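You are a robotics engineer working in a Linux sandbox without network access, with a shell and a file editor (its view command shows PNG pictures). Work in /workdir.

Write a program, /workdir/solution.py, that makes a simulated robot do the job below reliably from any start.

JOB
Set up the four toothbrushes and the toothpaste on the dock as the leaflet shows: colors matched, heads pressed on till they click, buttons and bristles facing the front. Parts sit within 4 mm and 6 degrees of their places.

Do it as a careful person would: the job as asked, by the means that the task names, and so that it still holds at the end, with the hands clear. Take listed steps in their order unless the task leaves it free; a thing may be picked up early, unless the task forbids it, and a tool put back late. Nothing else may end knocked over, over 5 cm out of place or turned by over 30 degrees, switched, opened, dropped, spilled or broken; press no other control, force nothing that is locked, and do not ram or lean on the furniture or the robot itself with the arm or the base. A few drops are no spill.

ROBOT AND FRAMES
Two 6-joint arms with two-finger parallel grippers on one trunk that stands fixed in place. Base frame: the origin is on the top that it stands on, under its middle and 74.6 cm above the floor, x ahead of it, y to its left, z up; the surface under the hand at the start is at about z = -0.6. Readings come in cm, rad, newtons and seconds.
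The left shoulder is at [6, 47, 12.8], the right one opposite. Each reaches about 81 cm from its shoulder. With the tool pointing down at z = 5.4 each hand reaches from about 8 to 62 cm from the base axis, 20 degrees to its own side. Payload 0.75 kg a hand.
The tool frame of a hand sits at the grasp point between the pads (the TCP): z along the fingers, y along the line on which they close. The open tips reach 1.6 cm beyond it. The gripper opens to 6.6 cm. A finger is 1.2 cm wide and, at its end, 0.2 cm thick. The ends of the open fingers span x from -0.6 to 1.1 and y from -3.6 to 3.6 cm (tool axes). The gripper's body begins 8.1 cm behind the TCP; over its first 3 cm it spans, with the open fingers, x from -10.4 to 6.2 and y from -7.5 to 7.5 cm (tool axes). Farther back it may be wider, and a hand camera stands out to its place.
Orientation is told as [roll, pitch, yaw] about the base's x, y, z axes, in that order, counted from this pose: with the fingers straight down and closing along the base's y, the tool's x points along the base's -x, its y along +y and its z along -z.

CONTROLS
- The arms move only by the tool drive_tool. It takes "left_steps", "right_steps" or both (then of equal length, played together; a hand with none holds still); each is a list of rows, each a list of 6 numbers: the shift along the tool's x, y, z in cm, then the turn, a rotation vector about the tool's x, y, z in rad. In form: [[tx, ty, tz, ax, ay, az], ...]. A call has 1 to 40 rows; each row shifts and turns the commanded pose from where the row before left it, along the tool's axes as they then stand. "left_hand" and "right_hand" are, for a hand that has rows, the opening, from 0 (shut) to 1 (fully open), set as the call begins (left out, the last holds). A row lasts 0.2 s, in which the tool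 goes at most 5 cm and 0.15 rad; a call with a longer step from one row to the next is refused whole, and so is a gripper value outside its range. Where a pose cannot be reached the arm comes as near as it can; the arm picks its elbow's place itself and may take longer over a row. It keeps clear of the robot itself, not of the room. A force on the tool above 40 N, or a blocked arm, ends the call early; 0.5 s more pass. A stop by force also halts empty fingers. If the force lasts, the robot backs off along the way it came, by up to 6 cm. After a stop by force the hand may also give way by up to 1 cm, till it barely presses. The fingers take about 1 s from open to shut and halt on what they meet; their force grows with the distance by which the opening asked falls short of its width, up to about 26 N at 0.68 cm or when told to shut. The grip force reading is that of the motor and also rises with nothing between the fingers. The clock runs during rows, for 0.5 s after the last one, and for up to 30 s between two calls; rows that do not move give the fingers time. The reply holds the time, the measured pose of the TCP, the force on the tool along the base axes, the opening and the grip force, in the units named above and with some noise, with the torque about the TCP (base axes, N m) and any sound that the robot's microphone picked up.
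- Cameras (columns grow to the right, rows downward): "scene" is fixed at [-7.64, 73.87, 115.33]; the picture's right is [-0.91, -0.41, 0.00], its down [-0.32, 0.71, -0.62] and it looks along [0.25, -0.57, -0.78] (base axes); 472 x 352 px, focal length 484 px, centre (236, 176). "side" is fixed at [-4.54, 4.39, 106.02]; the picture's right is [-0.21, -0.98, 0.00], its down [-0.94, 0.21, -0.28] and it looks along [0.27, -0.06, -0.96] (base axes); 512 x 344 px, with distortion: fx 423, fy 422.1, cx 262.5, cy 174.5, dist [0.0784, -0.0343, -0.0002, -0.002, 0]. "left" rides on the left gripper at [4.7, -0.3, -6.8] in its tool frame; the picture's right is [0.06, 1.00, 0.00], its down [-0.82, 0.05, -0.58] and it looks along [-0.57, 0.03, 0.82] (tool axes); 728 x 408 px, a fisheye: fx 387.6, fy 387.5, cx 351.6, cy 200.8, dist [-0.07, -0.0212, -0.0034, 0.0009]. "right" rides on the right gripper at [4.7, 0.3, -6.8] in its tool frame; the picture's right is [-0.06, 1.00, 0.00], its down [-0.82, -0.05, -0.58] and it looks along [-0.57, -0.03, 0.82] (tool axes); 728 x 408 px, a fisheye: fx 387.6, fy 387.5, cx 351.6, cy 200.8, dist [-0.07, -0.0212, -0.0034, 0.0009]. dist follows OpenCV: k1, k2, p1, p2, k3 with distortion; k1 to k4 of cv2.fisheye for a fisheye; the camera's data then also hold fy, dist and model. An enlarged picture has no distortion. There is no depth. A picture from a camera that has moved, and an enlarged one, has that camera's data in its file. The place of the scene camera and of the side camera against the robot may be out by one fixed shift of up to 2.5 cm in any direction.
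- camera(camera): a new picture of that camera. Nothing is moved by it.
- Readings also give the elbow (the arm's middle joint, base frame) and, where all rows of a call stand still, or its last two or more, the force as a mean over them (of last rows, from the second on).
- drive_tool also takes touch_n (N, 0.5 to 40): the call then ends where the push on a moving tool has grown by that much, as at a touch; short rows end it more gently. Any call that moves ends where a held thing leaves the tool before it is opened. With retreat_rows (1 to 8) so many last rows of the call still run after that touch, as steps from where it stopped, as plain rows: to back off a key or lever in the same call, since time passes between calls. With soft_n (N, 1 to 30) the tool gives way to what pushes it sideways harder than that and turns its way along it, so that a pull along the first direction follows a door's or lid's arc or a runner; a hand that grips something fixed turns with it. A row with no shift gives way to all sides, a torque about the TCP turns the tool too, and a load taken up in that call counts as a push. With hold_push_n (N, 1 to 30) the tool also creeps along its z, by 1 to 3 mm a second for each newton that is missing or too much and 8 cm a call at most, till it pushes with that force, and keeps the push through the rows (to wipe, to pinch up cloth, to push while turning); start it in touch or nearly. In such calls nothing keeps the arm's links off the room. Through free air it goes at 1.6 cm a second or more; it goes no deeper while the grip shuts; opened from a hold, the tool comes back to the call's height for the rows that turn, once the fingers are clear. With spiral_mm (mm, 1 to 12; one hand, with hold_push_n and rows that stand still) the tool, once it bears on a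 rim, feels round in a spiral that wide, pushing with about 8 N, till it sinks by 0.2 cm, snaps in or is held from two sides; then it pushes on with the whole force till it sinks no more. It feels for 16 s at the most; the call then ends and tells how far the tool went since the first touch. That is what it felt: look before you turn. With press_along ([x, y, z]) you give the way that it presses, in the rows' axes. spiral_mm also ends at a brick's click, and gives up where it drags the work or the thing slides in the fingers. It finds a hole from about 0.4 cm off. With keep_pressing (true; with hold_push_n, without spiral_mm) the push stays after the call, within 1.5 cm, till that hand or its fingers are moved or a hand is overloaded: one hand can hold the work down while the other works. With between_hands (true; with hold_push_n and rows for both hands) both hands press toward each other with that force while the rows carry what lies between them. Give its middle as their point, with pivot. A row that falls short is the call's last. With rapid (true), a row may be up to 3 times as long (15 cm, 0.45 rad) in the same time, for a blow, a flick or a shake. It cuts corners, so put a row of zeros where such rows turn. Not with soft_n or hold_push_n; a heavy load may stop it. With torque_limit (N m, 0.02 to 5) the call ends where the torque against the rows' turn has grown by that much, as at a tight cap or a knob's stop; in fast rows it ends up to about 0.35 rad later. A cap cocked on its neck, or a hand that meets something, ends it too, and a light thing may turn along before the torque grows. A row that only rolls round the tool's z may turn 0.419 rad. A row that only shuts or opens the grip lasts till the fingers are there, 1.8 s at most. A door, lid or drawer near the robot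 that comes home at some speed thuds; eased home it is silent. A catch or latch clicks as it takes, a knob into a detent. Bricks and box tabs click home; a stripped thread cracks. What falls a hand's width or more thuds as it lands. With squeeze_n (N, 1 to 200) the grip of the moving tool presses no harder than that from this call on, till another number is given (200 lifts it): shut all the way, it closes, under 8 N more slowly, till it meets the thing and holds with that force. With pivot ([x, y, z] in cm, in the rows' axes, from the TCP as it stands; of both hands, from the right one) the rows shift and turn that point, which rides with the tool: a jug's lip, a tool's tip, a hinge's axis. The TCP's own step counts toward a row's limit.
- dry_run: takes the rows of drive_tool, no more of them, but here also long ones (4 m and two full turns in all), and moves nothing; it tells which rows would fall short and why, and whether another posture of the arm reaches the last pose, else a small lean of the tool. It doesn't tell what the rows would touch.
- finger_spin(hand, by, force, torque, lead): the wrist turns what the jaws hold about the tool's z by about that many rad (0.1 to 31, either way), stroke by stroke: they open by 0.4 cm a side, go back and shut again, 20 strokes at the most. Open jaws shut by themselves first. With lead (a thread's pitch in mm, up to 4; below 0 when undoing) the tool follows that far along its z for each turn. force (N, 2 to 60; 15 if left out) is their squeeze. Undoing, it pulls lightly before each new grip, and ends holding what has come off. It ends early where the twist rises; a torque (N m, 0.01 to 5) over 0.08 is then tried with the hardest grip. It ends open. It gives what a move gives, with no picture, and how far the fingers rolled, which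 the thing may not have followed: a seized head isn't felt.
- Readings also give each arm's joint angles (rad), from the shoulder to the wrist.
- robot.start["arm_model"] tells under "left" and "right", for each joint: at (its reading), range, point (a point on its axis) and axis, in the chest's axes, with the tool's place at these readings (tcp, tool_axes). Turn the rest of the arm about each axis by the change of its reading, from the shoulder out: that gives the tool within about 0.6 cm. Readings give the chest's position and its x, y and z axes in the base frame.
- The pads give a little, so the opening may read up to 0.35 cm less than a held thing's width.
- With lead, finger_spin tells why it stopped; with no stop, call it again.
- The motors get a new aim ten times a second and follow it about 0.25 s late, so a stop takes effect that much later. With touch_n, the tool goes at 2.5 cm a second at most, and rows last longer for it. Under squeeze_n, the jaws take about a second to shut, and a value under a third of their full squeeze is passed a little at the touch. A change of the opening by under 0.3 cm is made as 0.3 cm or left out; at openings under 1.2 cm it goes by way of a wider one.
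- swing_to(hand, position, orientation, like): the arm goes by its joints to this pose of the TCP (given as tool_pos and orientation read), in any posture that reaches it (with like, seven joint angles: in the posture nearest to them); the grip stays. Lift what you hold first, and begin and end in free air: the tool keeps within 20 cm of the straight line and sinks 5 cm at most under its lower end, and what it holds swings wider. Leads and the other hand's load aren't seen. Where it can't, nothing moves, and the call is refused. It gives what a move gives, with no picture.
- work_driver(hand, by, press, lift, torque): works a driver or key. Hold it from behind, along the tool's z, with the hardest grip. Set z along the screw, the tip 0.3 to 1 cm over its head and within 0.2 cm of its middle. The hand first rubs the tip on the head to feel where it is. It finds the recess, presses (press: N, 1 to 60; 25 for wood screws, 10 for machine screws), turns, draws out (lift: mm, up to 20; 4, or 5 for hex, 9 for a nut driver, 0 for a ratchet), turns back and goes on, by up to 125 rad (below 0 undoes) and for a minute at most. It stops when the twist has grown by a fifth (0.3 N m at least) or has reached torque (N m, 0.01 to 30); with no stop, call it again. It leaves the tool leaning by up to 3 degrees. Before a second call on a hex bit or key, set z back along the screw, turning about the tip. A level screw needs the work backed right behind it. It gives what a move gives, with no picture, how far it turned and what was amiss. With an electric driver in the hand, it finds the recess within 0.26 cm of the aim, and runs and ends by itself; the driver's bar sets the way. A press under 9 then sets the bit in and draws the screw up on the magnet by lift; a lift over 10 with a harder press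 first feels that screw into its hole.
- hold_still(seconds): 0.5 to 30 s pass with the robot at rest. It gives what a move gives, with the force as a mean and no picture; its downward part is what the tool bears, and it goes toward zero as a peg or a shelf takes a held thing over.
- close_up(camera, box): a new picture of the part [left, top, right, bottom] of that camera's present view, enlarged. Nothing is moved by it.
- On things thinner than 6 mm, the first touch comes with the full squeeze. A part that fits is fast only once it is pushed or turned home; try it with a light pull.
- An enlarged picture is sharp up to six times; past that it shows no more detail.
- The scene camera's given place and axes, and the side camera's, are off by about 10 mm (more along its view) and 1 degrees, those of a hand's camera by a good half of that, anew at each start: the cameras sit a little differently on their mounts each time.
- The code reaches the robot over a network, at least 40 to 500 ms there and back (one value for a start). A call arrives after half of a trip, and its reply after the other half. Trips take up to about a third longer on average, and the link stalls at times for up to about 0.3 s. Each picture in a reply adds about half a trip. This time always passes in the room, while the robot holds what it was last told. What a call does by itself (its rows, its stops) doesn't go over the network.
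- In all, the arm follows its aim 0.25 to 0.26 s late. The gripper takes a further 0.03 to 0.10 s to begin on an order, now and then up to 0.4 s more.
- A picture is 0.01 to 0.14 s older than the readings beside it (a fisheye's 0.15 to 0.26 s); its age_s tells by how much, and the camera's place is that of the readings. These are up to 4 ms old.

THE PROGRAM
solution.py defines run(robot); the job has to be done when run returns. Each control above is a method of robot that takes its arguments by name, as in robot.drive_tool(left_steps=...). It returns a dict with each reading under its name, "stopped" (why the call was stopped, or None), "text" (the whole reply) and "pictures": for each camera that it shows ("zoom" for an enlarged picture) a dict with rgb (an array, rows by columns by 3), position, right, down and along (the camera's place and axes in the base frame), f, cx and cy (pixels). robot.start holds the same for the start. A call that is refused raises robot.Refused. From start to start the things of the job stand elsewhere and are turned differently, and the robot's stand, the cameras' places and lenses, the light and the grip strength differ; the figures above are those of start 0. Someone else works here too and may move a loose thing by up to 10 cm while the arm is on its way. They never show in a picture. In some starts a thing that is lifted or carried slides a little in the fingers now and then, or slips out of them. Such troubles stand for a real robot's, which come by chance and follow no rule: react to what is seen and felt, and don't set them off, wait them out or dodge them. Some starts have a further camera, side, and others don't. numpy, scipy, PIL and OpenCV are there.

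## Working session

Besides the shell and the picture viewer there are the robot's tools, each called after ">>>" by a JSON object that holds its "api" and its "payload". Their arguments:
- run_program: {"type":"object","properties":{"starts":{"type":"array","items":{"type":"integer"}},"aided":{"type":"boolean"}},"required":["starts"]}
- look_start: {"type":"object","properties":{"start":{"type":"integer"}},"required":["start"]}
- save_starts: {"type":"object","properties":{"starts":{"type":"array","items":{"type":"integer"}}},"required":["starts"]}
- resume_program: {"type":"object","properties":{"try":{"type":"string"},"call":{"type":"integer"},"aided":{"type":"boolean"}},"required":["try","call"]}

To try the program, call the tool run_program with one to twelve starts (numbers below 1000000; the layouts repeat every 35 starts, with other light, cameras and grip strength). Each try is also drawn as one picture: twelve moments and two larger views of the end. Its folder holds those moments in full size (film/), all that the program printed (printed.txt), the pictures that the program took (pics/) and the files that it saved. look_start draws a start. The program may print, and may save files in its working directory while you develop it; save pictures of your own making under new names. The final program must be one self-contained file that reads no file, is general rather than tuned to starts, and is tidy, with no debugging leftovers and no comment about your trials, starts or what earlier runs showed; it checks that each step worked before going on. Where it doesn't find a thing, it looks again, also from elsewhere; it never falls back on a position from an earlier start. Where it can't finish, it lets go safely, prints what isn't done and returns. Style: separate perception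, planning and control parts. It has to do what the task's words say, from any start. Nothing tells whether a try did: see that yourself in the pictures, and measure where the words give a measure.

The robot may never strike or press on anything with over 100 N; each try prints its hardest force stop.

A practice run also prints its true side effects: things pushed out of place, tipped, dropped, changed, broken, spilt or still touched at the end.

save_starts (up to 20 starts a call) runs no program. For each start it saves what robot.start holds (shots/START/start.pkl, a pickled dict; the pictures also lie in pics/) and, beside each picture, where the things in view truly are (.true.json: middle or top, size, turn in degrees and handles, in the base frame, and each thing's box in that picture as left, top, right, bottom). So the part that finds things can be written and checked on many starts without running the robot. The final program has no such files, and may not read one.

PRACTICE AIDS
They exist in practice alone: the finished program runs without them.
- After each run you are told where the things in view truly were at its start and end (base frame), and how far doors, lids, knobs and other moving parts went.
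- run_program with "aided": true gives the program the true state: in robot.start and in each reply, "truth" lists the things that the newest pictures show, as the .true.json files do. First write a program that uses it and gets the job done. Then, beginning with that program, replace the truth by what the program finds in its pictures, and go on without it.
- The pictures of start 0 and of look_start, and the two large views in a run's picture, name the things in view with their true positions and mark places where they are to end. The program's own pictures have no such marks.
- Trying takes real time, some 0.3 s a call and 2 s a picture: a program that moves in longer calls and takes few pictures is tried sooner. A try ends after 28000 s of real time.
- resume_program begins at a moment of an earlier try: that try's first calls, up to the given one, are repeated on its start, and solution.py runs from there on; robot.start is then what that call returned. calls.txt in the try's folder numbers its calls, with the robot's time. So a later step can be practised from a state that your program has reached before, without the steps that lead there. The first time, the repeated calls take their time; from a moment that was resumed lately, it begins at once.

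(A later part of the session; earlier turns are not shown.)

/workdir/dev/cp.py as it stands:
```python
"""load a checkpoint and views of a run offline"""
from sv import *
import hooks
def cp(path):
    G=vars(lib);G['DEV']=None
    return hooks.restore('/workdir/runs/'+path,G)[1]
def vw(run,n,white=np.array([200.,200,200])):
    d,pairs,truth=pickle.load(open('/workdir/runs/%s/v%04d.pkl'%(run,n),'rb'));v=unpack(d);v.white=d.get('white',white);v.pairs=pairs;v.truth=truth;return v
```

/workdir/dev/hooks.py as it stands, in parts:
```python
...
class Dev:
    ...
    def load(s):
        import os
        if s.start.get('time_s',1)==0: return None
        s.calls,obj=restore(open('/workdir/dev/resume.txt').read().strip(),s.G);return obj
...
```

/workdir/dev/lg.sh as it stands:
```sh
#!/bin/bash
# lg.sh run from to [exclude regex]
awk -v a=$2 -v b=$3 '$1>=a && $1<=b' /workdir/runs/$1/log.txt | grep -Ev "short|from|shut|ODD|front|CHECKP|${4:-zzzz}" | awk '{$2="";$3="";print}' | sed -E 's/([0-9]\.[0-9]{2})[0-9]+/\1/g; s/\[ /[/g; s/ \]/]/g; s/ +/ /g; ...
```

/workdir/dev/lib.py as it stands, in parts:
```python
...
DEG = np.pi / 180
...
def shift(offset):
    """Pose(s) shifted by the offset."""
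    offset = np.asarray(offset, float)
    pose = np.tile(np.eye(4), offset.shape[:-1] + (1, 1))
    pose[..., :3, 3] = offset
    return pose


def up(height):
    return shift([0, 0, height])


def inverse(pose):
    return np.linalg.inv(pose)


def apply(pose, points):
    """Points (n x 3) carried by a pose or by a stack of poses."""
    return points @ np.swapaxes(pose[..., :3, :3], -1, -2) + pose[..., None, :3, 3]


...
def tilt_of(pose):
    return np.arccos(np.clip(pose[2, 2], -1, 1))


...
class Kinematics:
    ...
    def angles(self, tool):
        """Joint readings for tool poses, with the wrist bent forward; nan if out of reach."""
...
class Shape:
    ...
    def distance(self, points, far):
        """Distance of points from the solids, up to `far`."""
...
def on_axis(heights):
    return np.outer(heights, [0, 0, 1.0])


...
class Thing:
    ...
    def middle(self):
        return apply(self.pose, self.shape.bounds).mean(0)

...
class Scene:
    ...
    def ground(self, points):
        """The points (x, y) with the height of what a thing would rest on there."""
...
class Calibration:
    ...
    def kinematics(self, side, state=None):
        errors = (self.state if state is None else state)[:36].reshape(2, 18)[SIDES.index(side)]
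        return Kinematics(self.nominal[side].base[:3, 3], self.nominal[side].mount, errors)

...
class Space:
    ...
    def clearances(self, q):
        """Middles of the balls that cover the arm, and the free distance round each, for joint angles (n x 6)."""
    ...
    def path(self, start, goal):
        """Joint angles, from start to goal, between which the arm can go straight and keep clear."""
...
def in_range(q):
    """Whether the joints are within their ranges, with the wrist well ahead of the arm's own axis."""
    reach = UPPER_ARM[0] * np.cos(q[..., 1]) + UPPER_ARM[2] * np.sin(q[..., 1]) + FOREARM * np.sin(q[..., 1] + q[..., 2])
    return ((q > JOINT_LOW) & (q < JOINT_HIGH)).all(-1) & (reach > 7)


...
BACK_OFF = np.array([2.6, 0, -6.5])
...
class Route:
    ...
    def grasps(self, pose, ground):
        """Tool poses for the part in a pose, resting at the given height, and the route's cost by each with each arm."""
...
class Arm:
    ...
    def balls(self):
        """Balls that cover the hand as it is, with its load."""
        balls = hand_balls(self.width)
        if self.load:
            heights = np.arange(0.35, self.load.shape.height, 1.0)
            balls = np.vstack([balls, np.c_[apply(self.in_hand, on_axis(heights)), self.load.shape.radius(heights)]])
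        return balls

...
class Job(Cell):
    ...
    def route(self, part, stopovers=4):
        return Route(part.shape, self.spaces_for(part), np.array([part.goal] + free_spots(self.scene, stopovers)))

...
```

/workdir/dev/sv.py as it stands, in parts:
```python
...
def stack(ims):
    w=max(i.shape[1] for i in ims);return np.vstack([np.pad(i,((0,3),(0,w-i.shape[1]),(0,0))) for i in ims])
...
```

```bash
cd /workdir && dev/lg.sh 037_start4 686 740; ls runs/037_start4 | grep -E '^v07[123].*jpg'
```

```text
689 refit clear cover .77 1.0 [.14 -.54 .25] tilt .1 | T [-.86 -.18 .34] tilt 0
689 PICK clear cover .37 right 1 pitch 70.14 [47.91 -41.57 5.92] [-.05 .31 1.78 .46 1.03 -1.65]
692 refit clear cover .66 1.0 [-.20 .27 .19] tilt .6 | T [-.66 -.4 .15] tilt 0
694 at [-.03 -.03 .01 . .00 -.]
697 hold .79 .72 2.45 [.13 -.00 -.14 .00 .01 -.00] | T [-.62 -.25 -.02] tilt 0
697 PUT clear cover True -90.0 hold 5.33 68.92 [1.11 .14 1.52 .01 1.11 .13]
699 hold .81 .71 2.45 [-.02 .00 .02 -.00 .00 .00] | T [-.27 .14 -.1] tilt 7
699 seat .74 1.0 [-.03 -.21 .16] tilt .4 eye [-7.36 -3.73 18.15]
701 hold .74 .72 2.45 [.12 .01 -.09 -.00 -. .00] | T [-.25 .19 -.19] tilt 1
703 hold .81 .72 2.45 [-.07 -.01 .04 .00 -.01 -.00] | T [-.2 .11 -.11] tilt 1
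703 seat .99 .06 [.05 -.02 .00] tilt .4 eye [-3.96 -5.57 18.42]
703 over [-.13 -.12 -.05] [. . -.]
705 hold .74 .72 2.45 [.02 .01 -.02 .00 -.00 -.] | T [-.27 .19 -.17] tilt 1
705 seat .98 .09 [.08 -.01 .02] tilt .4 eye [-4.12 -5.62 18.26]
705 over [.06 -.06 .09] [. . -.]
707 hold .76 .72 2.45 [-.00 -.01 .00 -.00 . .] | T [-.25 .16 -.18] tilt 1
707 seat .98 .09 [-. -. -.00] tilt .4 eye [-4.22 -5.66 18.35]
707 over [.08 -.01 -.01] [. . -.]
709 hold .77 .72 2.45 [.00 .00 -.00 .00 -.00 -.] | T [-.24 .16 -.13] tilt 1
709 seat .99 .09 [-.01 -.01 -.01] tilt .4 eye [-4.22 -5.67 18.30]
709 over [.07 -.02 .02] [. . -.]
711 hold .73 .72 2.45 [.05 .01 -.04 . -.00 .] | T [-.18 .21 -.18] tilt 1
711 down 7.18 [-.05 .02 7.31] tilt 1.9 [6.6, 13.9, 6.5]
713 hold .78 .71 2.41 [-.06 -.02 -.03 -.00 -.16 -.] | T [-.24 .1 -.1] tilt 11
713 down 2.75 [.35 .59 3.12] tilt 10.9 [4.9, 9.2, 4.5]
714 hold .75 .72 2.41 [-.00 -.00 .01 -. .00 -.] | T [-.25 .08 -.1] tilt 11
714 seat .70 .94 [-.1 .24 -.01] tilt .4 eye [-4.24 -5.87 13.26]
714 over [-.40 -.39 -.42] 0
716 hold .81 .71 2.41 [.00 -.00 . -.00 . .] | T [-.26 .13 -.13] tilt 11
716 seat .68 .82 [-.23 -.22 -.10] tilt .6 eye [-4.49 -6.52 12.60]
716 over [-.30 -.19 .13] 0
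718 hold .80 .71 2.41 [-.01 -.00 .01 . .00 -.] | T [-.26 .1 -.15] tilt 11
718 seat .65 .85 [-.23 -.12 -.00] tilt .9 eye [-4.60 -6.54 12.84]
718 over [-.20 -.05 .01] 0
720 hold .76 .71 2.41 [.01 .00 -.01 .00 -.00 .] | T [-.29 .08 -.16] tilt 11
720 seat .63 .84 [-.04 -.07 .04] tilt .8 eye [-4.58 -6.36 12.93]
720 over [-.10 -.15 -.05] 0
722 hold .75 .71 2.41 [-.00 -. .00 -.00 -. .] | T [-.27 .11 -.15] tilt 11
722 seat .58 .86 [-.07 -.02 .00] tilt .9 eye [-4.65 -6.43 12.86]
722 over [-.04 -.06 -.03] 0
724 hold .78 .71 2.41 [.00 -.00 -.01 .00 -.00 -.] | T [-.26 .13 -.15] tilt 12
724 down 1.15 [.12 .09 1.44] tilt 11.3 [6.0, 12.0, 3.9]
725 hold .77 .71 2.41 [.00 .00 -.00 .00 -. .] | T [-.25 .14 -.15] tilt 12
725 seat .61 1.0 [-.03 -.02 -.03] tilt 1.2 eye [-4.52 -6.45 11.51]
725 over [-.14 -.10 -.38] 0
727 hold .79 .71 2.41 [.03 -.00 -.03 -.00 .00 .] | T [-.2 .17 -.18] tilt 11
727 seat .64 1.0 [.09 -.05 -.07] tilt 1.1 eye [-4.57 -6.61 11.13]
727 over [.03 .08 -.07] 0
729 hold .82 .71 2.41 [-.03 .00 .03 . .02 .] | T [-.19 .11 -.12] tilt 10
729 seat .61 1.0 [-.04 -.08 .05] tilt 1.0 eye [-4.68 -6.53 11.26]
729 over [.05 .05 -.05] 0
734 seat .21 1.0 [.17 -.14 -.11] tilt 1.1 eye [2.72 -18.09 10.79]
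734 on seat clear cover .0 .0 False elev 20
736 refit pink handle .80 .40 [.26 .84 -.02] tilt .5 | T [-.06 -. -.14] tilt 0 dyaw -2.5
738 seat .66 1.0 [. -.19 .08] tilt .6 eye [14.15 -11.45 11.99]
738 on seat clear cover .74 1.0 (array([-.02, .03, -.07, -.00, .01, -.]), '| T [-.14 .14 -.12] tilt 0') elev 23
738 DONE clear cover [-.02 .03 -.07 -.00 .01 -.] None
740 refit clear cover .72 1.0 [-.06 .22 .16] tilt .7 | T [-.07 .28 -.11] tilt 0
740 PICK clear cover .30 right 1 pitch 69.26 [3.49 -16.26 6.37] [1.40 -.04 2.27 .51 .89 -1.67]
v0711_hold.jpg
v0713_hold.jpg
v0714_hold.jpg
v0716_hold.jpg
v0718_hold.jpg
v0720_hold.jpg
v0722_hold.jpg
v0724_hold.jpg
v0725_hold.jpg
v0727_hold.jpg
v0729_hold.jpg
v0734_hold.jpg
v0734_refit.jpg
v0736_refit.jpg
v0738_hold.jpg
v0738_refit.jpg
```

```bash
cd /workdir && grep -n "skew\|DONE.*head\|TWIST\|press\|SETBACK" runs/037_start0/log.txt | cut -c1-190 | head -60
```

```text
455: 339  649.1    58 SETBACK the pink ring does not go on
623: 455  851.0    73   skew -4.185 handle 1.556 True True z 1.508
624: 455  851.0    73 TWIST blue head left 4.185 4.185 rise 0 z 1.508 pitch 64.589 [-0.695  0.084  1.644 -0.387  1.212  1.238]
632: 462  863.8    73   press 6 [ 0.063  0.02  -0.129  0.002  0.001  0.003] [0.7, 0.0, 7.2] 0.97 None
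633: 463  865.1    73   press 12 [ 0.034  0.069 -0.469  0.005  0.002  0.002] [1.5, -1.8, 8.6] 0.97 None
634: 464  866.5    73   press 16 [ 0.045  0.059 -0.867  0.006  0.01   0.001] [1.7, -0.7, 12.4] 0.97 None
635: 465  867.9    73   press 20 [ 0.047  0.01  -1.017  0.001  0.006  0.001] [6.2, -3.0, 21.0] 0.97 None
636: 466  869.5    73   press 23 [ 0.089 -0.059 -1.046 -0.004  0.006  0.003] [2.4, -0.8, 20.4] 0.97 None
638: 467  870.9    73   press 26 [ 0.009  0.04  -1.415  0.001  0.009 -0.003] [-0.4, 0.0, 17.4] 0.97 snap
655: 478  885.6    75   skew 19.577 handle 1.863 False True z -0.031
657: 478  885.6    75 DONE blue head [ 0.039 -0.001 -0.031  0.006  0.01   0.342] None
712: 515  952.3    78   skew 1.959 handle -2.725 True True z 1.381
713: 515  952.3    78 TWIST pink head right -1.959 -1.959 rise 0 z 1.381 pitch 59.616 [ 1.106  0.568  0.937  0.078  1.07  -0.038]
722: 522  968.9    78   press 6 [ 0.125 -0.051 -0.198 -0.003  0.004 -0.002] [10.0, 18.9, 6.7] 0.99 None
723: 523  970.2    78   press 12 [ 0.036 -0.27  -0.815 -0.011  0.013 -0.   ] [1.8, 4.4, 2.7] 0.99 None
724: 524  971.7    78   press 16 [ 0.119 -0.285 -0.915 -0.004  0.006 -0.006] [6.7, 14.9, 11.5] 0.99 None
725: 525  973.1    78   press 20 [ 0.099 -0.316 -0.963 -0.006  0.007 -0.006] [5.5, 12.1, 15.0] 0.99 None
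726: 526  974.5    78   press 23 [ 0.078 -0.357 -1.003 -0.006  0.007 -0.006] [6.0, 12.9, 16.5] 0.99 None
727: 527  975.9    78   press 26 [ 0.022 -0.452 -1.069 -0.014  0.012 -0.005] [-3.2, -6.1, 9.1] 0.99 None
729: 528  977.3    78   press 29 [ 0.04  -0.468 -1.483 -0.021  0.013 -0.006] [-4.1, -7.1, 8.7] 0.99 snap
743: 536  990.6    79   skew -1.083 handle -1.966 True True z 0.178
745: 536  990.6    79 DONE pink head [-0.038 -0.009  0.178 -0.013 -0.012 -0.019] None
798: 572 1056.2    82   skew -3.07 handle -0.153 True True z 1.446
799: 572 1056.2    82 TWIST green head right 3.07 3.07 rise 0 z 1.446 pitch 60.064 [ 0.979  0.405  1.204  0.395  1.094 -0.728]
808: 579 1073.2    82   press 6 [-0.005 -0.035 -0.217 -0.003  0.007  0.001] [1.0, 5.0, 8.0] 0.99 None
809: 580 1074.7    82   press 12 [ 0.023 -0.044 -0.862 -0.01   0.011  0.001] [-4.1, -4.9, 5.3] 0.99 None
810: 581 1076.1    82   press 16 [ 0.069  0.05  -1.057 -0.001  0.007  0.   ] [4.4, 7.6, 19.5] 0.99 None
812: 582 1077.5    82   press 20 [ 0.059 -0.035 -1.493 -0.004  0.007  0.003] [4.7, 5.8, 17.8] 0.99 snap
827: 591 1095.2    83   skew 0.096 handle 0.426 True True z 0.066
829: 591 1095.2    83 DONE green head [ 0.018 -0.024  0.066 -0.01  -0.022  0.002] None
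877: 624 1153.6    85   skew -1.392 handle -0.383 True True z 1.503
878: 624 1153.6    86 TWIST orange head right 1.392 1.392 rise 0 z 1.503 pitch 60.348 [ 1.195  0.217  1.481 -0.348  1.044  0.901]
887: 631 1170.0    86   press 6 [-0.004 -0.123 -0.514 -0.009  0.003 -0.003] [-2.4, -4.5, 2.9] 0.99 None
888: 632 1171.5    86   press 12 [ 0.041 -0.114 -1.013 -0.014  0.003  0.002] [-1.4, -2.9, 7.8] 0.99 None
889: 633 1172.9    86   press 16 [ 0.078 -0.019 -1.126 -0.007 -0.002  0.003] [1.3, 5.1, 18.3] 0.99 None
891: 634 1174.2    86   press 20 [ 0.006 -0.133 -1.593 -0.012  0.004  0.001] [-1.3, -0.5, 13.8] 0.99 snap
905: 642 1184.6    86   skew 1.16 handle -0.399 True True z -0.028
907: 642 1184.6    86 DONE orange head [ 0.015  0.036 -0.028 -0.001  0.001  0.02 ] None
1106: 787 1463.9   103 SETBACK the clear cover has moved
```

```bash
cd /workdir && cat dev/mont.py | head -20; R=runs/037_start4; python3 dev/mont.py view/m.png 4 0.5 $R/v0709_hold.jpg $R/v0711_hold.jpg $R/v0713_hold.jpg $R/v0722_hold.jpg $R/v0724_hold.jpg $R/v0729_hold.jpg $R/v0734_refit.jpg $R/v0738_refit.jpg; dev/lg.sh 037_start0 467 480; grep front runs/037_start0/log.txt | awk '$1>=467 && $1<=480'; ls runs/037_start0 | grep -E '^v04[67].*jpg'
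```

```text
import cv2,numpy as np,sys
def mont(ims,cols,scale=1,labels=None):
    ims=[cv2.resize(i,None,fx=scale,fy=scale,interpolation=cv2.INTER_CUBIC if scale>1 else cv2.INTER_AREA) for i in ims]
    h=max(i.shape[0] for i in ims);w=max(i.shape[1] for i in ims)
    rows=(len(ims)+cols-1)//cols
    o=np.zeros((rows*h,cols*w,3),np.uint8)
    for k,i in enumerate(ims):
        if i.ndim==2: i=cv2.cvtColor(i,cv2.COLOR_GRAY2BGR)
        i=i.copy()
        if labels: cv2.putText(i,str(labels[k]),(3,15),0,0.5,(0,255,255),1)
        o[k//cols*h:k//cols*h+i.shape[0],k%cols*w:k%cols*w+i.shape[1]]=i
    return o
if __name__=='__main__':
    out,cols,scale=sys.argv[1],int(sys.argv[2]),float(sys.argv[3])
    fs=sys.argv[4:]
    cv2.imwrite(out,mont([cv2.imread(f) for f in fs],cols,scale,['/'.join(f.replace('/pics','').split('/')[-2:]) for f in fs]))
467 press 26 [.00 .04 -1.41 .00 .00 -.00] [-.4, .0, 17.4] .97 snap
471 refit blue handle .94 .09 [-.05 .02 -.02] tilt .1 | T [-.11 -.02 -.05] tilt 0 dyaw .6
471 refit blue head .89 .84 [-.04 .02 .04] tilt 1.1 | T [-.2 . .02] tilt 1 dyaw .8
473 refit blue handle .91 .43 [.06 .00 -.04] tilt .1 | T [-.23 -.02 -.02] tilt 0 dyaw .6
473 fine .30 | T [-.23 -.02 -.02] tilt 0 dyaw .3
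475 refit blue head .85 .78 [.09 -.01 -.08] tilt .2 | T [-.21 .01 .1] tilt 1 dyaw .8
477 refit blue head .89 .76 [.01 -.00 -.03] tilt .6 | T [-.22 .05 .14] tilt 1 dyaw -19.2
478 skew 19.57 handle 1.86 False True z -.03
478 DONE blue head [.03 -.00 -.03 .00 .01 .34] None
 473  879.9    74   front 0 0 1.745 1.745
 475  882.7    74   front 0 2 1.113 1.004
 477  885.6    74   front 1 0 2.008 2.008
v0471_refit.jpg
v0473_refit.jpg
v0475_refit.jpg
v0477_refit.jpg
```

View /workdir/view/m.png

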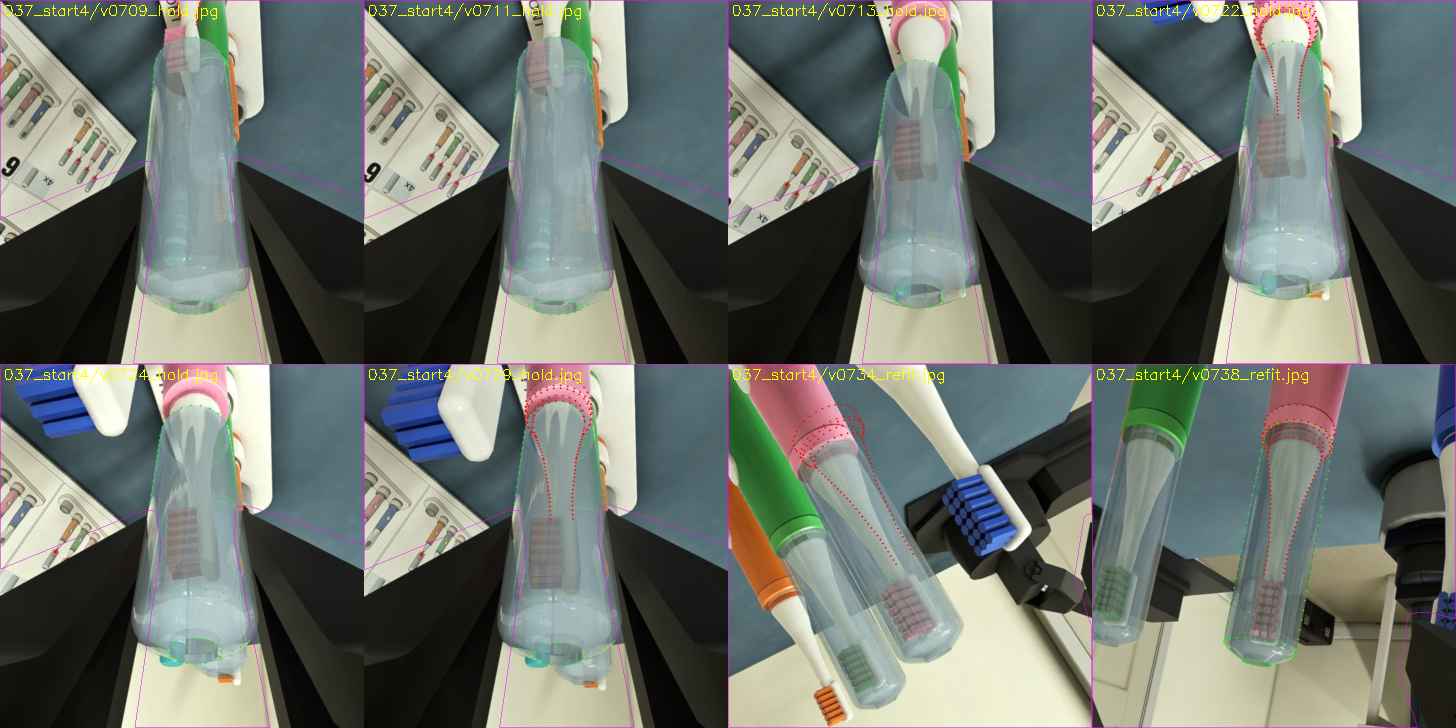

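```bash
cd /workdir && cat > dev/why.py <<'E'
"""why.py checkpoint step index: what limits the grasps of a part"""
import sys; sys.path.insert(0,'/workdir/dev')
from cp import *
def why(c,p,n=6):
    print(p.name,apply(p.pose,on_axis([0,p.shape.height])).round(1).tolist(),'tray',apply(inverse(c.scene.tray.pose)@p.pose,on_axis([0,p.shape.height])).round(1).tolist(),'base',c.scene.bases['right'][:2,3].round(1))
    for t in c.scene.things:
        if t is not p and t.pose is not None:
            d=t.shape.distance(apply(inverse(t.pose)@p.pose,on_axis(np.linspace(0,p.shape.height,8))),20).min()
            if d<9: print('   near',t.name,round(d,1),t.middle.round(1),round(tilt_of(t.pose)/DEG))
    r=c.route(p,4);tools,cost=r.grasps(p.pose,c.scene.ground(p.middle[None])[0,2]);print('costs',np.sort(cost.ravel())[:3])
    for side,sp in r.spaces.items():
        idx=np.argwhere(np.abs(tools[...,2,1])<(.06 if tilt_of(p.pose)>1 else .3));out=[]
        for i in idx:
            t=tools[tuple(i)];poses=np.stack([t@shift(BACK_OFF),t@shift(BACK_OFF/2),t,up(3.5)@t]);q=sp.kinematics.angles(poses)
            if in_range(q).all():
                f=sp.clearances(q)[1];out.append((f.min().round(2),i.tolist(),np.unravel_index(f.argmin(),f.shape),round(np.arcsin(-t[2,2])/DEG)))
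        print(side,len(idx),'in range',len(out),'balls',len(sp.balls))
        for o in sorted(out,key=lambda o:-o[0])[:n]: print('  ',o[0],o[1],list(map(int,o[2])),o[3],sp.balls[o[2][1]] if o[2][1]<len(sp.balls) else 'link' if o[2][1]<len(sp.balls)+8 else 'shy')
if __name__=='__main__':
    c=cp(sys.argv[1])
    for p in c.scene.steps[int(sys.argv[2])]:
        if not p.done: why(c,p)
E
python3 dev/why.py 037_start1/cp0639.pkl 2; python3 dev/why.py 037_start4/cp0768.pkl 3;python3 dev/why.py 037_start7/cp0531.pkl 2
```

```text
blue head [[33.1, -15.8, 0.8], [26.8, -19.8, 1.4]] tray [[-12.6, -2.2, 0.6], [-9.4, -9.1, 1.3]] base [  6. -47.]
   near white dock 3.3 [34.   3.4  2.1] 0
   near wood tray 0.2 [ 37.  -28.    1.3] 0
costs [inf inf inf]
left 200 in range 0 balls 51
right 200 in range 74 balls 51
   -0.26 [4, 19, 18] [2, 24] 70 [-0.15 -1.45  0.9   0.35]
   -0.32 [0, 19, 11] [2, 3] 90 [0.65 1.45 0.9  0.35]
   -0.32 [1, 19, 11] [2, 3] 90 [0.65 1.45 0.9  0.35]
   -0.32 [3, 19, 11] [2, 3] 90 [0.65 1.45 0.9  0.35]
   -0.35 [0, 19, 0] [2, 2] 80 [-0.15  1.45  0.9   0.35]
   -0.35 [0, 19, 1] [2, 2] 65 [-0.15  1.45  0.9   0.35]
clear cover [[16.1, -38.4, -0.2], [16.1, -38.4, 8.2]] tray [[11.1, -11.5, -0.2], [11.2, -11.5, 8.2]] base [  6. -47.]
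   near wood tray 3.5 [ 28.7 -28.5   1. ] 0
costs [inf inf inf]
left 216 in range 0 balls 51
right 216 in range 117 balls 51
   -1.17 [0, 18, 4] [2, 59] 80 shy
   -1.18 [0, 26, 1] [2, 61] 45 shy
   -1.23 [0, 26, 3] [2, 61] 70 shy
   -1.24 [0, 26, 4] [2, 60] 80 shy
   -1.27 [0, 18, 3] [2, 61] 70 shy
   -1.27 [0, 26, 2] [2, 61] 58 shy
pink head [[18.3, -47.0, 1.2], [20.4, -39.7, 0.8]] tray [[16.0, -19.6, 1.1], [8.7, -17.7, 0.7]] base [  6. -47.]
costs [inf inf inf]
left 200 in range 0 balls 51
right 200 in range 100 balls 51
   -0.64 [3, 19, 3] [2, 59] 65 shy
   -0.72 [3, 19, 6] [2, 43] 42 [ -9.5  -1.  -10.9   2.2]
   -0.91 [1, 19, 6] [2, 59] 42 shy
   -0.93 [3, 19, 16] [2, 60] 67 shy
   -1.06 [3, 19, 15] [2, 60] 59 shy
   -1.25 [3, 19, 2] [2, 59] 65 shy
```

```bash
cd /workdir && for r in 1 4 7; do ls runs/037_start$r/v*refit.jpg | tail -2; done | xargs python3 dev/mont.py view/m.png 3 0.6; ls shots | tr '\n' ' '
```

```text
0 1 10 1001 1002 1003 1004 1005 1006 11 12 13 14 15 16 17 18 19 2 20 21 22 23 24 26 27 28 29 30 31 32 33 34 4 5 50007 50008 50009 50010 6 60 7 8 9 900011 900012 900013 900014 900015 
```

View /workdir/view/m.png

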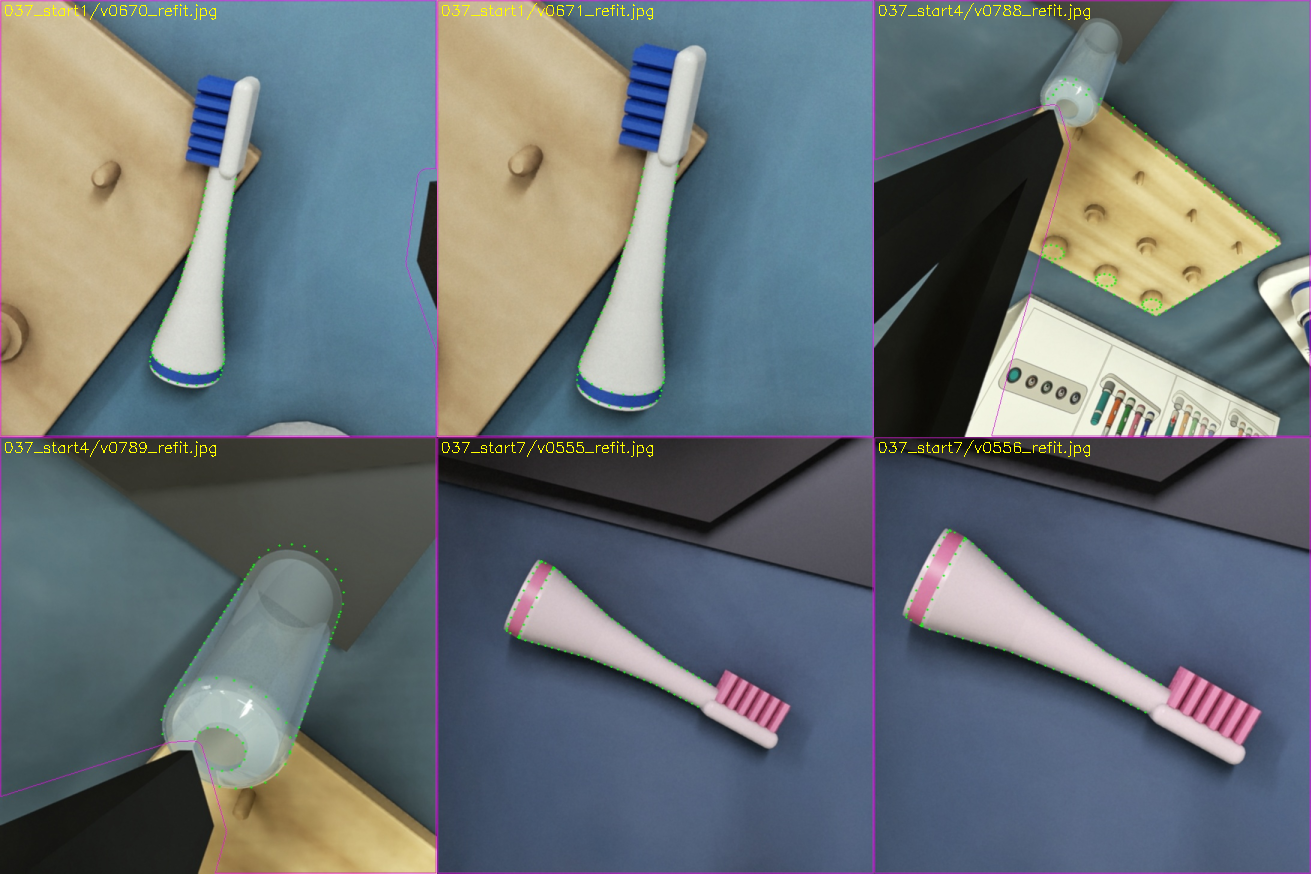

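```bash
cd /workdir && ls -t dev | head -60 | tr '\n' ' '; grep -l dry_run dev/*.py; python3 - <<'E'
import json,glob,numpy as np
rows=[]
for d in sorted(glob.glob('shots/*')):
    seen={}
    for f in glob.glob(d+'/**/*.true.json',recursive=True):
        T=json.load(open(f));T=T if isinstance(T,list) else T.get('things',T)
        for t in T: seen[(t['name'],tuple(t['centre']))]=t
    for t in seen.values():
        c=np.array(t['centre']);r=min(np.hypot(c[0]-6,c[1]+47),np.hypot(c[0]-6,c[1]-47))
        if r<19 or r>56: rows.append((round(r,1),d[6:],t['name'],t['centre'],t.get('tilt')))
for r in sorted(rows): print(r)
E
```

```text
why.py lib.py mock.py e_hook.py tufts.py __pycache__ e_cover.py hooks.py holds.py heights.py lg.sh track.py limit.txt e_step.py fin.py e_fr2.py t.py e_fr.py t2.py body.pkl e_dry.py cp.py resume.txt steps.txt e_all.py e_find.py ed.py t3.py sv.py c6.pkl c6.py c5.py c4.pkl c4.py g_fing.py e_survey.py m3.py m2.py geo.py m1.py m0.py e_h.py tr.py e_x.py build.py g_hand.py leaf5.pkl leaf10.pkl cal.pkl calib.pkl cal2.py g_dock.py g_head.py g_parts.py g_handle.py cal3.py cal1.py k0.py layouts.py mont.py dev/e_dry.py
(np.float64(12.2), '1005', 'toothpaste dispenser', [18.2, 46.6, 6.9], 0)
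(np.float64(12.5), '17', 'head cover', [14.4, -37.8, 3.7], 0)
(np.float64(13.1), '13', 'toothpaste dispenser', [4.1, 34.0, 7.0], 0)
(np.float64(13.1), '29', 'head cover', [16.8, -39.5, 4.1], 0)
(np.float64(13.1), '50009', 'head cover', [16.8, -39.5, 3.6], 0)
(np.float64(13.3), '18', 'toothpaste dispenser', [18.2, 41.6, 6.8], 0)
(np.float64(13.5), '15', 'toothbrush handle', [7.1, 33.5, 6.7], 0)
(np.float64(13.5), '30', 'brush head', [18.7, -42.4, 1.0], 100)
(np.float64(13.5), '4', 'head cover', [16.3, -38.2, 3.8], 0)
(np.float64(13.5), '50010', 'brush head', [18.7, -42.4, 0.2], 100)
(np.float64(13.8), '9', 'head cover', [10.7, -34.0, 3.5], 0)
(np.float64(13.9), '15', 'toothbrush handle', [19.9, 47.7, 6.7], 0)
(np.float64(14.1), '60', 'toothpaste dispenser', [20.1, 46.5, 7.0], 0)
(np.float64(14.1), '900015', 'toothpaste dispenser', [20.1, 46.4, 6.6], 0)
(np.float64(14.3), '32', 'head cover', [5.5, -32.7, 3.5], 0)
(np.float64(14.5), '7', 'brush head', [20.0, -43.3, 0.6], 94)
(np.float64(14.8), '8', 'toothbrush handle', [6.7, 32.2, 7.2], 0)
(np.float64(15.3), '12', 'brush head', [13.1, -33.4, 3.7], 0)
(np.float64(15.8), '34', 'toothbrush handle', [11.9, 32.3, 6.7], 0)
(np.float64(15.9), '19', 'head cover', [16.6, -35.2, 3.6], 0)
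(np.float64(15.9), '9', 'head cover', [2.1, -31.6, 3.5], 0)
(np.float64(16.2), '0', 'head cover', [7.4, -30.9, 3.6], 0)
(np.float64(16.4), '1001', 'head cover', [22.0, -50.7, 3.3], 0)
(np.float64(16.4), '21', 'head cover', [22.0, -50.7, 3.7], 0)
(np.float64(16.4), '900011', 'head cover', [22.0, -50.7, 4.0], 0)
(np.float64(16.5), '13', 'head cover', [21.5, -41.3, 4.1], 0)
(np.float64(17.0), '5', 'brush head', [22.4, -42.5, 0.9], 100)
(np.float64(17.0), '8', 'toothbrush handle', [14.8, 32.5, 7.2], 0)
(np.float64(17.3), '6', 'head cover', [6.8, -29.7, 4.0], 0)
(np.float64(17.5), '12', 'marker ring', [18.5, -34.7, 0.9], 0)
(np.float64(17.6), '900015', 'toothbrush handle', [23.3, 43.7, 7.0], 0)
(np.float64(17.7), '60', 'toothbrush handle', [23.4, 43.6, 7.4], 0)
(np.float64(17.8), '2', 'head cover', [16.5, -32.6, 3.8], 0)
(np.float64(17.9), '1005', 'toothbrush handle', [23.4, 42.6, 7.4], 7)
(np.float64(18.0), '26', 'toothbrush handle', [23.3, 42.1, 6.7], 0)
(np.float64(18.0), '8', 'toothbrush handle', [0.2, 30.0, 7.2], 0)
(np.float64(18.1), '1006', 'toothbrush handle', [23.4, 42.0, 6.5], 0)
(np.float64(18.2), '17', 'brush head', [20.6, -36.1, 4.1], 0)
(np.float64(18.3), '33', 'brush head', [22.0, -38.2, 0.5], 95)
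(np.float64(18.4), '28', 'brush head', [19.8, -34.9, 4.2], 0)
(np.float64(18.4), '50008', 'brush head', [19.8, -34.9, 3.7], 0)
(np.float64(18.8), '9', 'toothbrush handle', [18.4, 32.9, 6.8], 0)
(np.float64(56.6), '27', 'head cover', [40.5, 2.1, 3.6], 0)
(np.float64(56.6), '50007', 'head cover', [40.5, 2.1, 3.8], 0)
(np.float64(57.0), '7', 'charging dock', [39.3, 0.7, 2.0], 0)
(np.float64(57.1), '32', 'head cover', [48.9, -9.3, 3.5], 0)
(np.float64(57.3), '14', 'head cover', [43.0, 3.3, 3.6], 0)
(np.float64(57.5), '7', 'head cover', [59.3, -25.4, 4.1], 0)
(np.float64(57.6), '1004', 'head cover', [47.0, -6.5, 3.5], 0)
(np.float64(57.6), '24', 'head cover', [47.0, -6.5, 3.6], 0)
(np.float64(57.6), '900014', 'head cover', [47.0, -6.5, 3.7], 0)
(np.float64(58.1), '6', 'toothpaste dispenser', [44.3, -3.3, 6.9], 0)
(np.float64(59.8), '11', 'head cover', [43.8, 0.7, 3.2], 0)
(np.float64(60.0), '16', 'head cover', [58.8, -18.5, 3.5], 0)
(np.float64(60.2), '31', 'head cover', [48.8, -4.7, 3.8], 0)
(np.float64(60.3), '27', 'head cover', [60.0, -20.1, 3.6], 0)
(np.float64(60.3), '50007', 'head cover', [60.0, -20.1, 3.8], 0)
(np.float64(60.6), '20', 'head cover', [48.3, 3.6, 4.0], 0)
(np.float64(63.2), '1006', 'head cover', [49.6, -1.2, 3.2], 0)
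(np.float64(63.2), '26', 'head cover', [49.6, -1.2, 3.4], 0)
(np.float64(63.4), '31', 'head cover', [50.4, 1.7, 3.8], 0)
```

```bash
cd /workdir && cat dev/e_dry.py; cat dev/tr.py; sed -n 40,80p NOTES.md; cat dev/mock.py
```

```text
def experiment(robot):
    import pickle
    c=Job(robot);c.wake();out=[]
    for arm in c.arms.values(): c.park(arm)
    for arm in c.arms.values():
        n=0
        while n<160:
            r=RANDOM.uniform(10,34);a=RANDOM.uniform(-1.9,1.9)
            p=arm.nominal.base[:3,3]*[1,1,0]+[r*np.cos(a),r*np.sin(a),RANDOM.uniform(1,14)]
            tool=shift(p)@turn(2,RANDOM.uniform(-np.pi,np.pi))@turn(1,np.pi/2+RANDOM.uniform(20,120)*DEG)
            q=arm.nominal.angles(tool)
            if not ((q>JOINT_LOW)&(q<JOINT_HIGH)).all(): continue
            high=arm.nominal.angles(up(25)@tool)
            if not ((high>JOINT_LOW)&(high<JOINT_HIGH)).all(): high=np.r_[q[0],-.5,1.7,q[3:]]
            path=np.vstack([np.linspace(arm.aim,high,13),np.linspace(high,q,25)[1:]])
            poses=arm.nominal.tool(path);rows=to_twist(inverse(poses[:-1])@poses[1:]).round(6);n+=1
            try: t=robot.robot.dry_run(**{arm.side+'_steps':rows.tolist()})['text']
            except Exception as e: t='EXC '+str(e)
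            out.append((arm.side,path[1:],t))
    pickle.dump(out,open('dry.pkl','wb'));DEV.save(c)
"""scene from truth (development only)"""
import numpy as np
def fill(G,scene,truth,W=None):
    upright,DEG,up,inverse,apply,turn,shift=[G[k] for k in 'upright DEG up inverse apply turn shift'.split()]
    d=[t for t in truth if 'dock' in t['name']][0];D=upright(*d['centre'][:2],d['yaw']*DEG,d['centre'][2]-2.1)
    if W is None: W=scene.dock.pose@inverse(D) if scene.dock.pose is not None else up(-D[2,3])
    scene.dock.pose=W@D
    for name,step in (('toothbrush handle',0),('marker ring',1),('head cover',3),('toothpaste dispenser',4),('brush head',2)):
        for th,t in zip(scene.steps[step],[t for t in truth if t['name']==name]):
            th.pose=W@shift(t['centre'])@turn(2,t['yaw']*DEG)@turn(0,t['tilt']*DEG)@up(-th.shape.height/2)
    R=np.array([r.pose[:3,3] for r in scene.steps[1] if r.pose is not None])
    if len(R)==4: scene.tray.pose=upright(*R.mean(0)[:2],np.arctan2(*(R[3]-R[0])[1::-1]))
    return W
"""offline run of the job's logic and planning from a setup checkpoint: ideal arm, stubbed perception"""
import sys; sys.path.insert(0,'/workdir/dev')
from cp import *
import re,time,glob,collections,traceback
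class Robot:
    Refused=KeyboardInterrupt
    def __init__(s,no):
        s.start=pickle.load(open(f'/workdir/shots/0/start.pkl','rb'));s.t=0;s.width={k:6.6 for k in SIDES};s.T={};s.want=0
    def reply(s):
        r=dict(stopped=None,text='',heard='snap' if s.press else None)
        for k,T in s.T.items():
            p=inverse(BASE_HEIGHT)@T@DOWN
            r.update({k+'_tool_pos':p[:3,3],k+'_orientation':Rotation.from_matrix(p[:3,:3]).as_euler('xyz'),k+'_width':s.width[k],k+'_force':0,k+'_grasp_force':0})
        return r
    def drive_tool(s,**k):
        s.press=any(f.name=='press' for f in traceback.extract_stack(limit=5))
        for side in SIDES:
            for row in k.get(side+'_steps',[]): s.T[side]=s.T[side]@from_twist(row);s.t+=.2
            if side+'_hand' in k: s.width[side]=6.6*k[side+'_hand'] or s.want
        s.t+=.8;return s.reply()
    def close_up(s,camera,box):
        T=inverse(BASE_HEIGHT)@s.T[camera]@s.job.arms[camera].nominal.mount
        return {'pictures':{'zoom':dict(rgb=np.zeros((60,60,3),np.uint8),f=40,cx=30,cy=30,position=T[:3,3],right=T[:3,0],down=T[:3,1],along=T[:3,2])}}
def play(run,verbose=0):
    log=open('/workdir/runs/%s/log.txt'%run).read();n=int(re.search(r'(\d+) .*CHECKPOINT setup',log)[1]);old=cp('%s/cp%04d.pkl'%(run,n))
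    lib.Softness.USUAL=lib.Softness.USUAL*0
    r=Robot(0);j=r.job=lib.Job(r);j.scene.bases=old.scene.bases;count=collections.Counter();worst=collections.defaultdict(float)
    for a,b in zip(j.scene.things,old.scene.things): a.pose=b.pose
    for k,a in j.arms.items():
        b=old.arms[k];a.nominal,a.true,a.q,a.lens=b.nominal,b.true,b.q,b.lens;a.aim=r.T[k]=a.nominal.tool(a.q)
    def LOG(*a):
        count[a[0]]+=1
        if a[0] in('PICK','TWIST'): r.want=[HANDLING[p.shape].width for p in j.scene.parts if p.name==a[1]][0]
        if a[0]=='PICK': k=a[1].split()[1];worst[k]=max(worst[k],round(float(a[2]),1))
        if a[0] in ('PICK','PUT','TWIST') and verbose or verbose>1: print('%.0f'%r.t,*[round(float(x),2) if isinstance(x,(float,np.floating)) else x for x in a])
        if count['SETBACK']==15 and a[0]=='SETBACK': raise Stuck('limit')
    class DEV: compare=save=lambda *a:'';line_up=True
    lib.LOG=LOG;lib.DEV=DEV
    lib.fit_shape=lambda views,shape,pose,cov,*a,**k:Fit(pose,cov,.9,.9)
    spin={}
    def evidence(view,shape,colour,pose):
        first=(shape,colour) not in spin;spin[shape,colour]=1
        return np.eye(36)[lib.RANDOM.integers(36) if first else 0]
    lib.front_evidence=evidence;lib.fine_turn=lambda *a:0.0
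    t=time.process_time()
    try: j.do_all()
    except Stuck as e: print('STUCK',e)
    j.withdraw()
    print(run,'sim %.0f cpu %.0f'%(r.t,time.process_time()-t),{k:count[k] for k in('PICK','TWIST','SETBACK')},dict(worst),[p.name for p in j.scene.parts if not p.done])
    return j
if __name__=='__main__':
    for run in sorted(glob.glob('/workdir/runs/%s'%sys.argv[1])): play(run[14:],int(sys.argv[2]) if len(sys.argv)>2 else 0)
```

```bash
cd /workdir && ls runs/*/dry.pkl; python3 - <<'E'
import pickle,glob,collections,re
o=pickle.load(open(glob.glob('runs/*/dry.pkl')[0],'rb'))
seen=collections.Counter()
for s,p,t in o:
    k=re.sub(r'[-\d.]+','#',t)[:140]
    seen[k]+=1
    if seen[k]==1: print(t[:600],'\n--')
E
cat dev/t2.py | head -50
```

```text
runs/024_start0/dry.pkl
every row is in reach 
--
left hand would fall short: row 36 (row 36: the arm would meet the robot's body; short by 0.8 cm and 0.0 rad; no clear posture reaches the last pose from here; it does with the tool turned by [0.052, 0.105, -0.227] rad about the base axes) 
--
left hand would fall short: row 30, 31, 32, 33, 34, 35, 36 (row 30: the arm would meet the robot's body; short by 0.4 cm and 0.0 rad; no clear posture reaches the last pose from here) 
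--
left hand would fall short: row 31, 32, 33, 34, 35, 36 (row 31: the arm would meet the robot's body; short by 0.7 cm and 0.0 rad; no clear posture reaches the last pose from here) 
--
left hand would fall short: row 29, 30, 31, 32, 33, 34, 35, 36 (row 29: the arm would meet the robot's body; short by 0.9 cm and 0.0 rad; no clear posture reaches the last pose from here) 
--
left hand would fall short: row 35, 36 (row 35: the arm would meet the robot's body; short by 0.9 cm and 0.0 rad; no clear posture reaches the last pose from here; it does with the tool turned by [-0.157, 0.192, 0.07] rad about the base axes) 
--
left hand would fall short: row 34, 35, 36 (row 34: the arm would meet the robot's body; short by 0.9 cm and 0.0 rad; no clear posture reaches the last pose from here) 
--
left hand would fall short: row 33, 34, 35, 36 (row 33: the arm would meet the robot's body; short by 0.4 cm and 0.017 rad; no clear posture reaches the last pose from here) 
--
left hand would fall short: row 28, 29, 30, 31, 32, 33, 34, 35, 36 (row 28: the arm would meet the robot's body; short by 0.7 cm and 0.0 rad; no clear posture reaches the last pose from here) 
--
left hand would fall short: row 32, 33, 34, 35, 36 (row 32: the arm would meet the robot's body; short by 0.6 cm and 0.017 rad; no clear posture reaches the last pose from here) 
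--
right hand would fall short: row 32, 33, 34, 35, 36 (row 32: the arm would meet the robot's body; short by 0.8 cm and 0.0 rad; no clear posture reaches the last pose from here; it does with the tool turned by [-0.489, -0.192, -0.07] rad about the base axes) 
--
right hand would fall short: row 31, 32, 33, 34, 35, 36 (row 31: the arm would meet the robot's body; short by 0.5 cm and 0.0 rad; no clear posture reaches the last pose from here) 
--
right hand would fall short: row 33, 34, 35, 36 (row 33: the arm would meet the robot's body; short by 1.1 cm and 0.0 rad; no clear posture reaches the last pose from here) 
--
right hand would fall short: row 36 (row 36: the arm would meet the robot's body; short by 0.6 cm and 0.0 rad; no clear posture reaches the last pose from here; it does with the tool turned by [-0.192, 0.14, -0.105] rad about the base axes) 
--
right hand would fall short: row 35, 36 (row 35: the arm would meet the robot's body; short by 0.4 cm and 0.0 rad; no clear posture reaches the last pose from here; it does with the tool turned by [-0.227, 0.471, 0.0] rad about the base axes) 
--
right hand would fall short: row 34, 35, 36 (row 34: the arm would meet the robot's body; short by 1.0 cm and 0.0 rad; no clear posture reaches the last pose from here; it does with the tool turned by [-0.157, 0.489, -0.052] rad about the base axes) 
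--
right hand would fall short: row 30, 31, 32, 33, 34, 35, 36 (row 30: the arm would meet the robot's body; short by 0.9 cm and 0.017 rad; no clear posture reaches the last pose from here; it does with the tool turned by [-0.122, 0.227, 0.0] rad about the base axes) 
--
right hand would fall short: row 29, 30, 31, 32, 33, 34, 35, 36 (row 29: the arm would meet the robot's body; short by 0.5 cm and 0.0 rad; no clear posture reaches the last pose from here) 
--
import pickle,numpy as np,sys
np.set_printoptions(linewidth=200,formatter={'float':lambda v:'%5.1f'%v})
D=pickle.load(open('/workdir/runs/%s/fr.pkl'%sys.argv[1],'rb'))
for k in dict.fromkeys(d[:2] for d in D):
    E=[d for d in D if d[:2]==k][1:];Q=np.array([d[2] for d in E])*1e3;X=np.array([d[3] for d in E])*10
    print(k[0],'%-7s'%k[1],Q.mean(0)[:5],'sd',Q.std(0)[:5],'mm',X.std(0))
```

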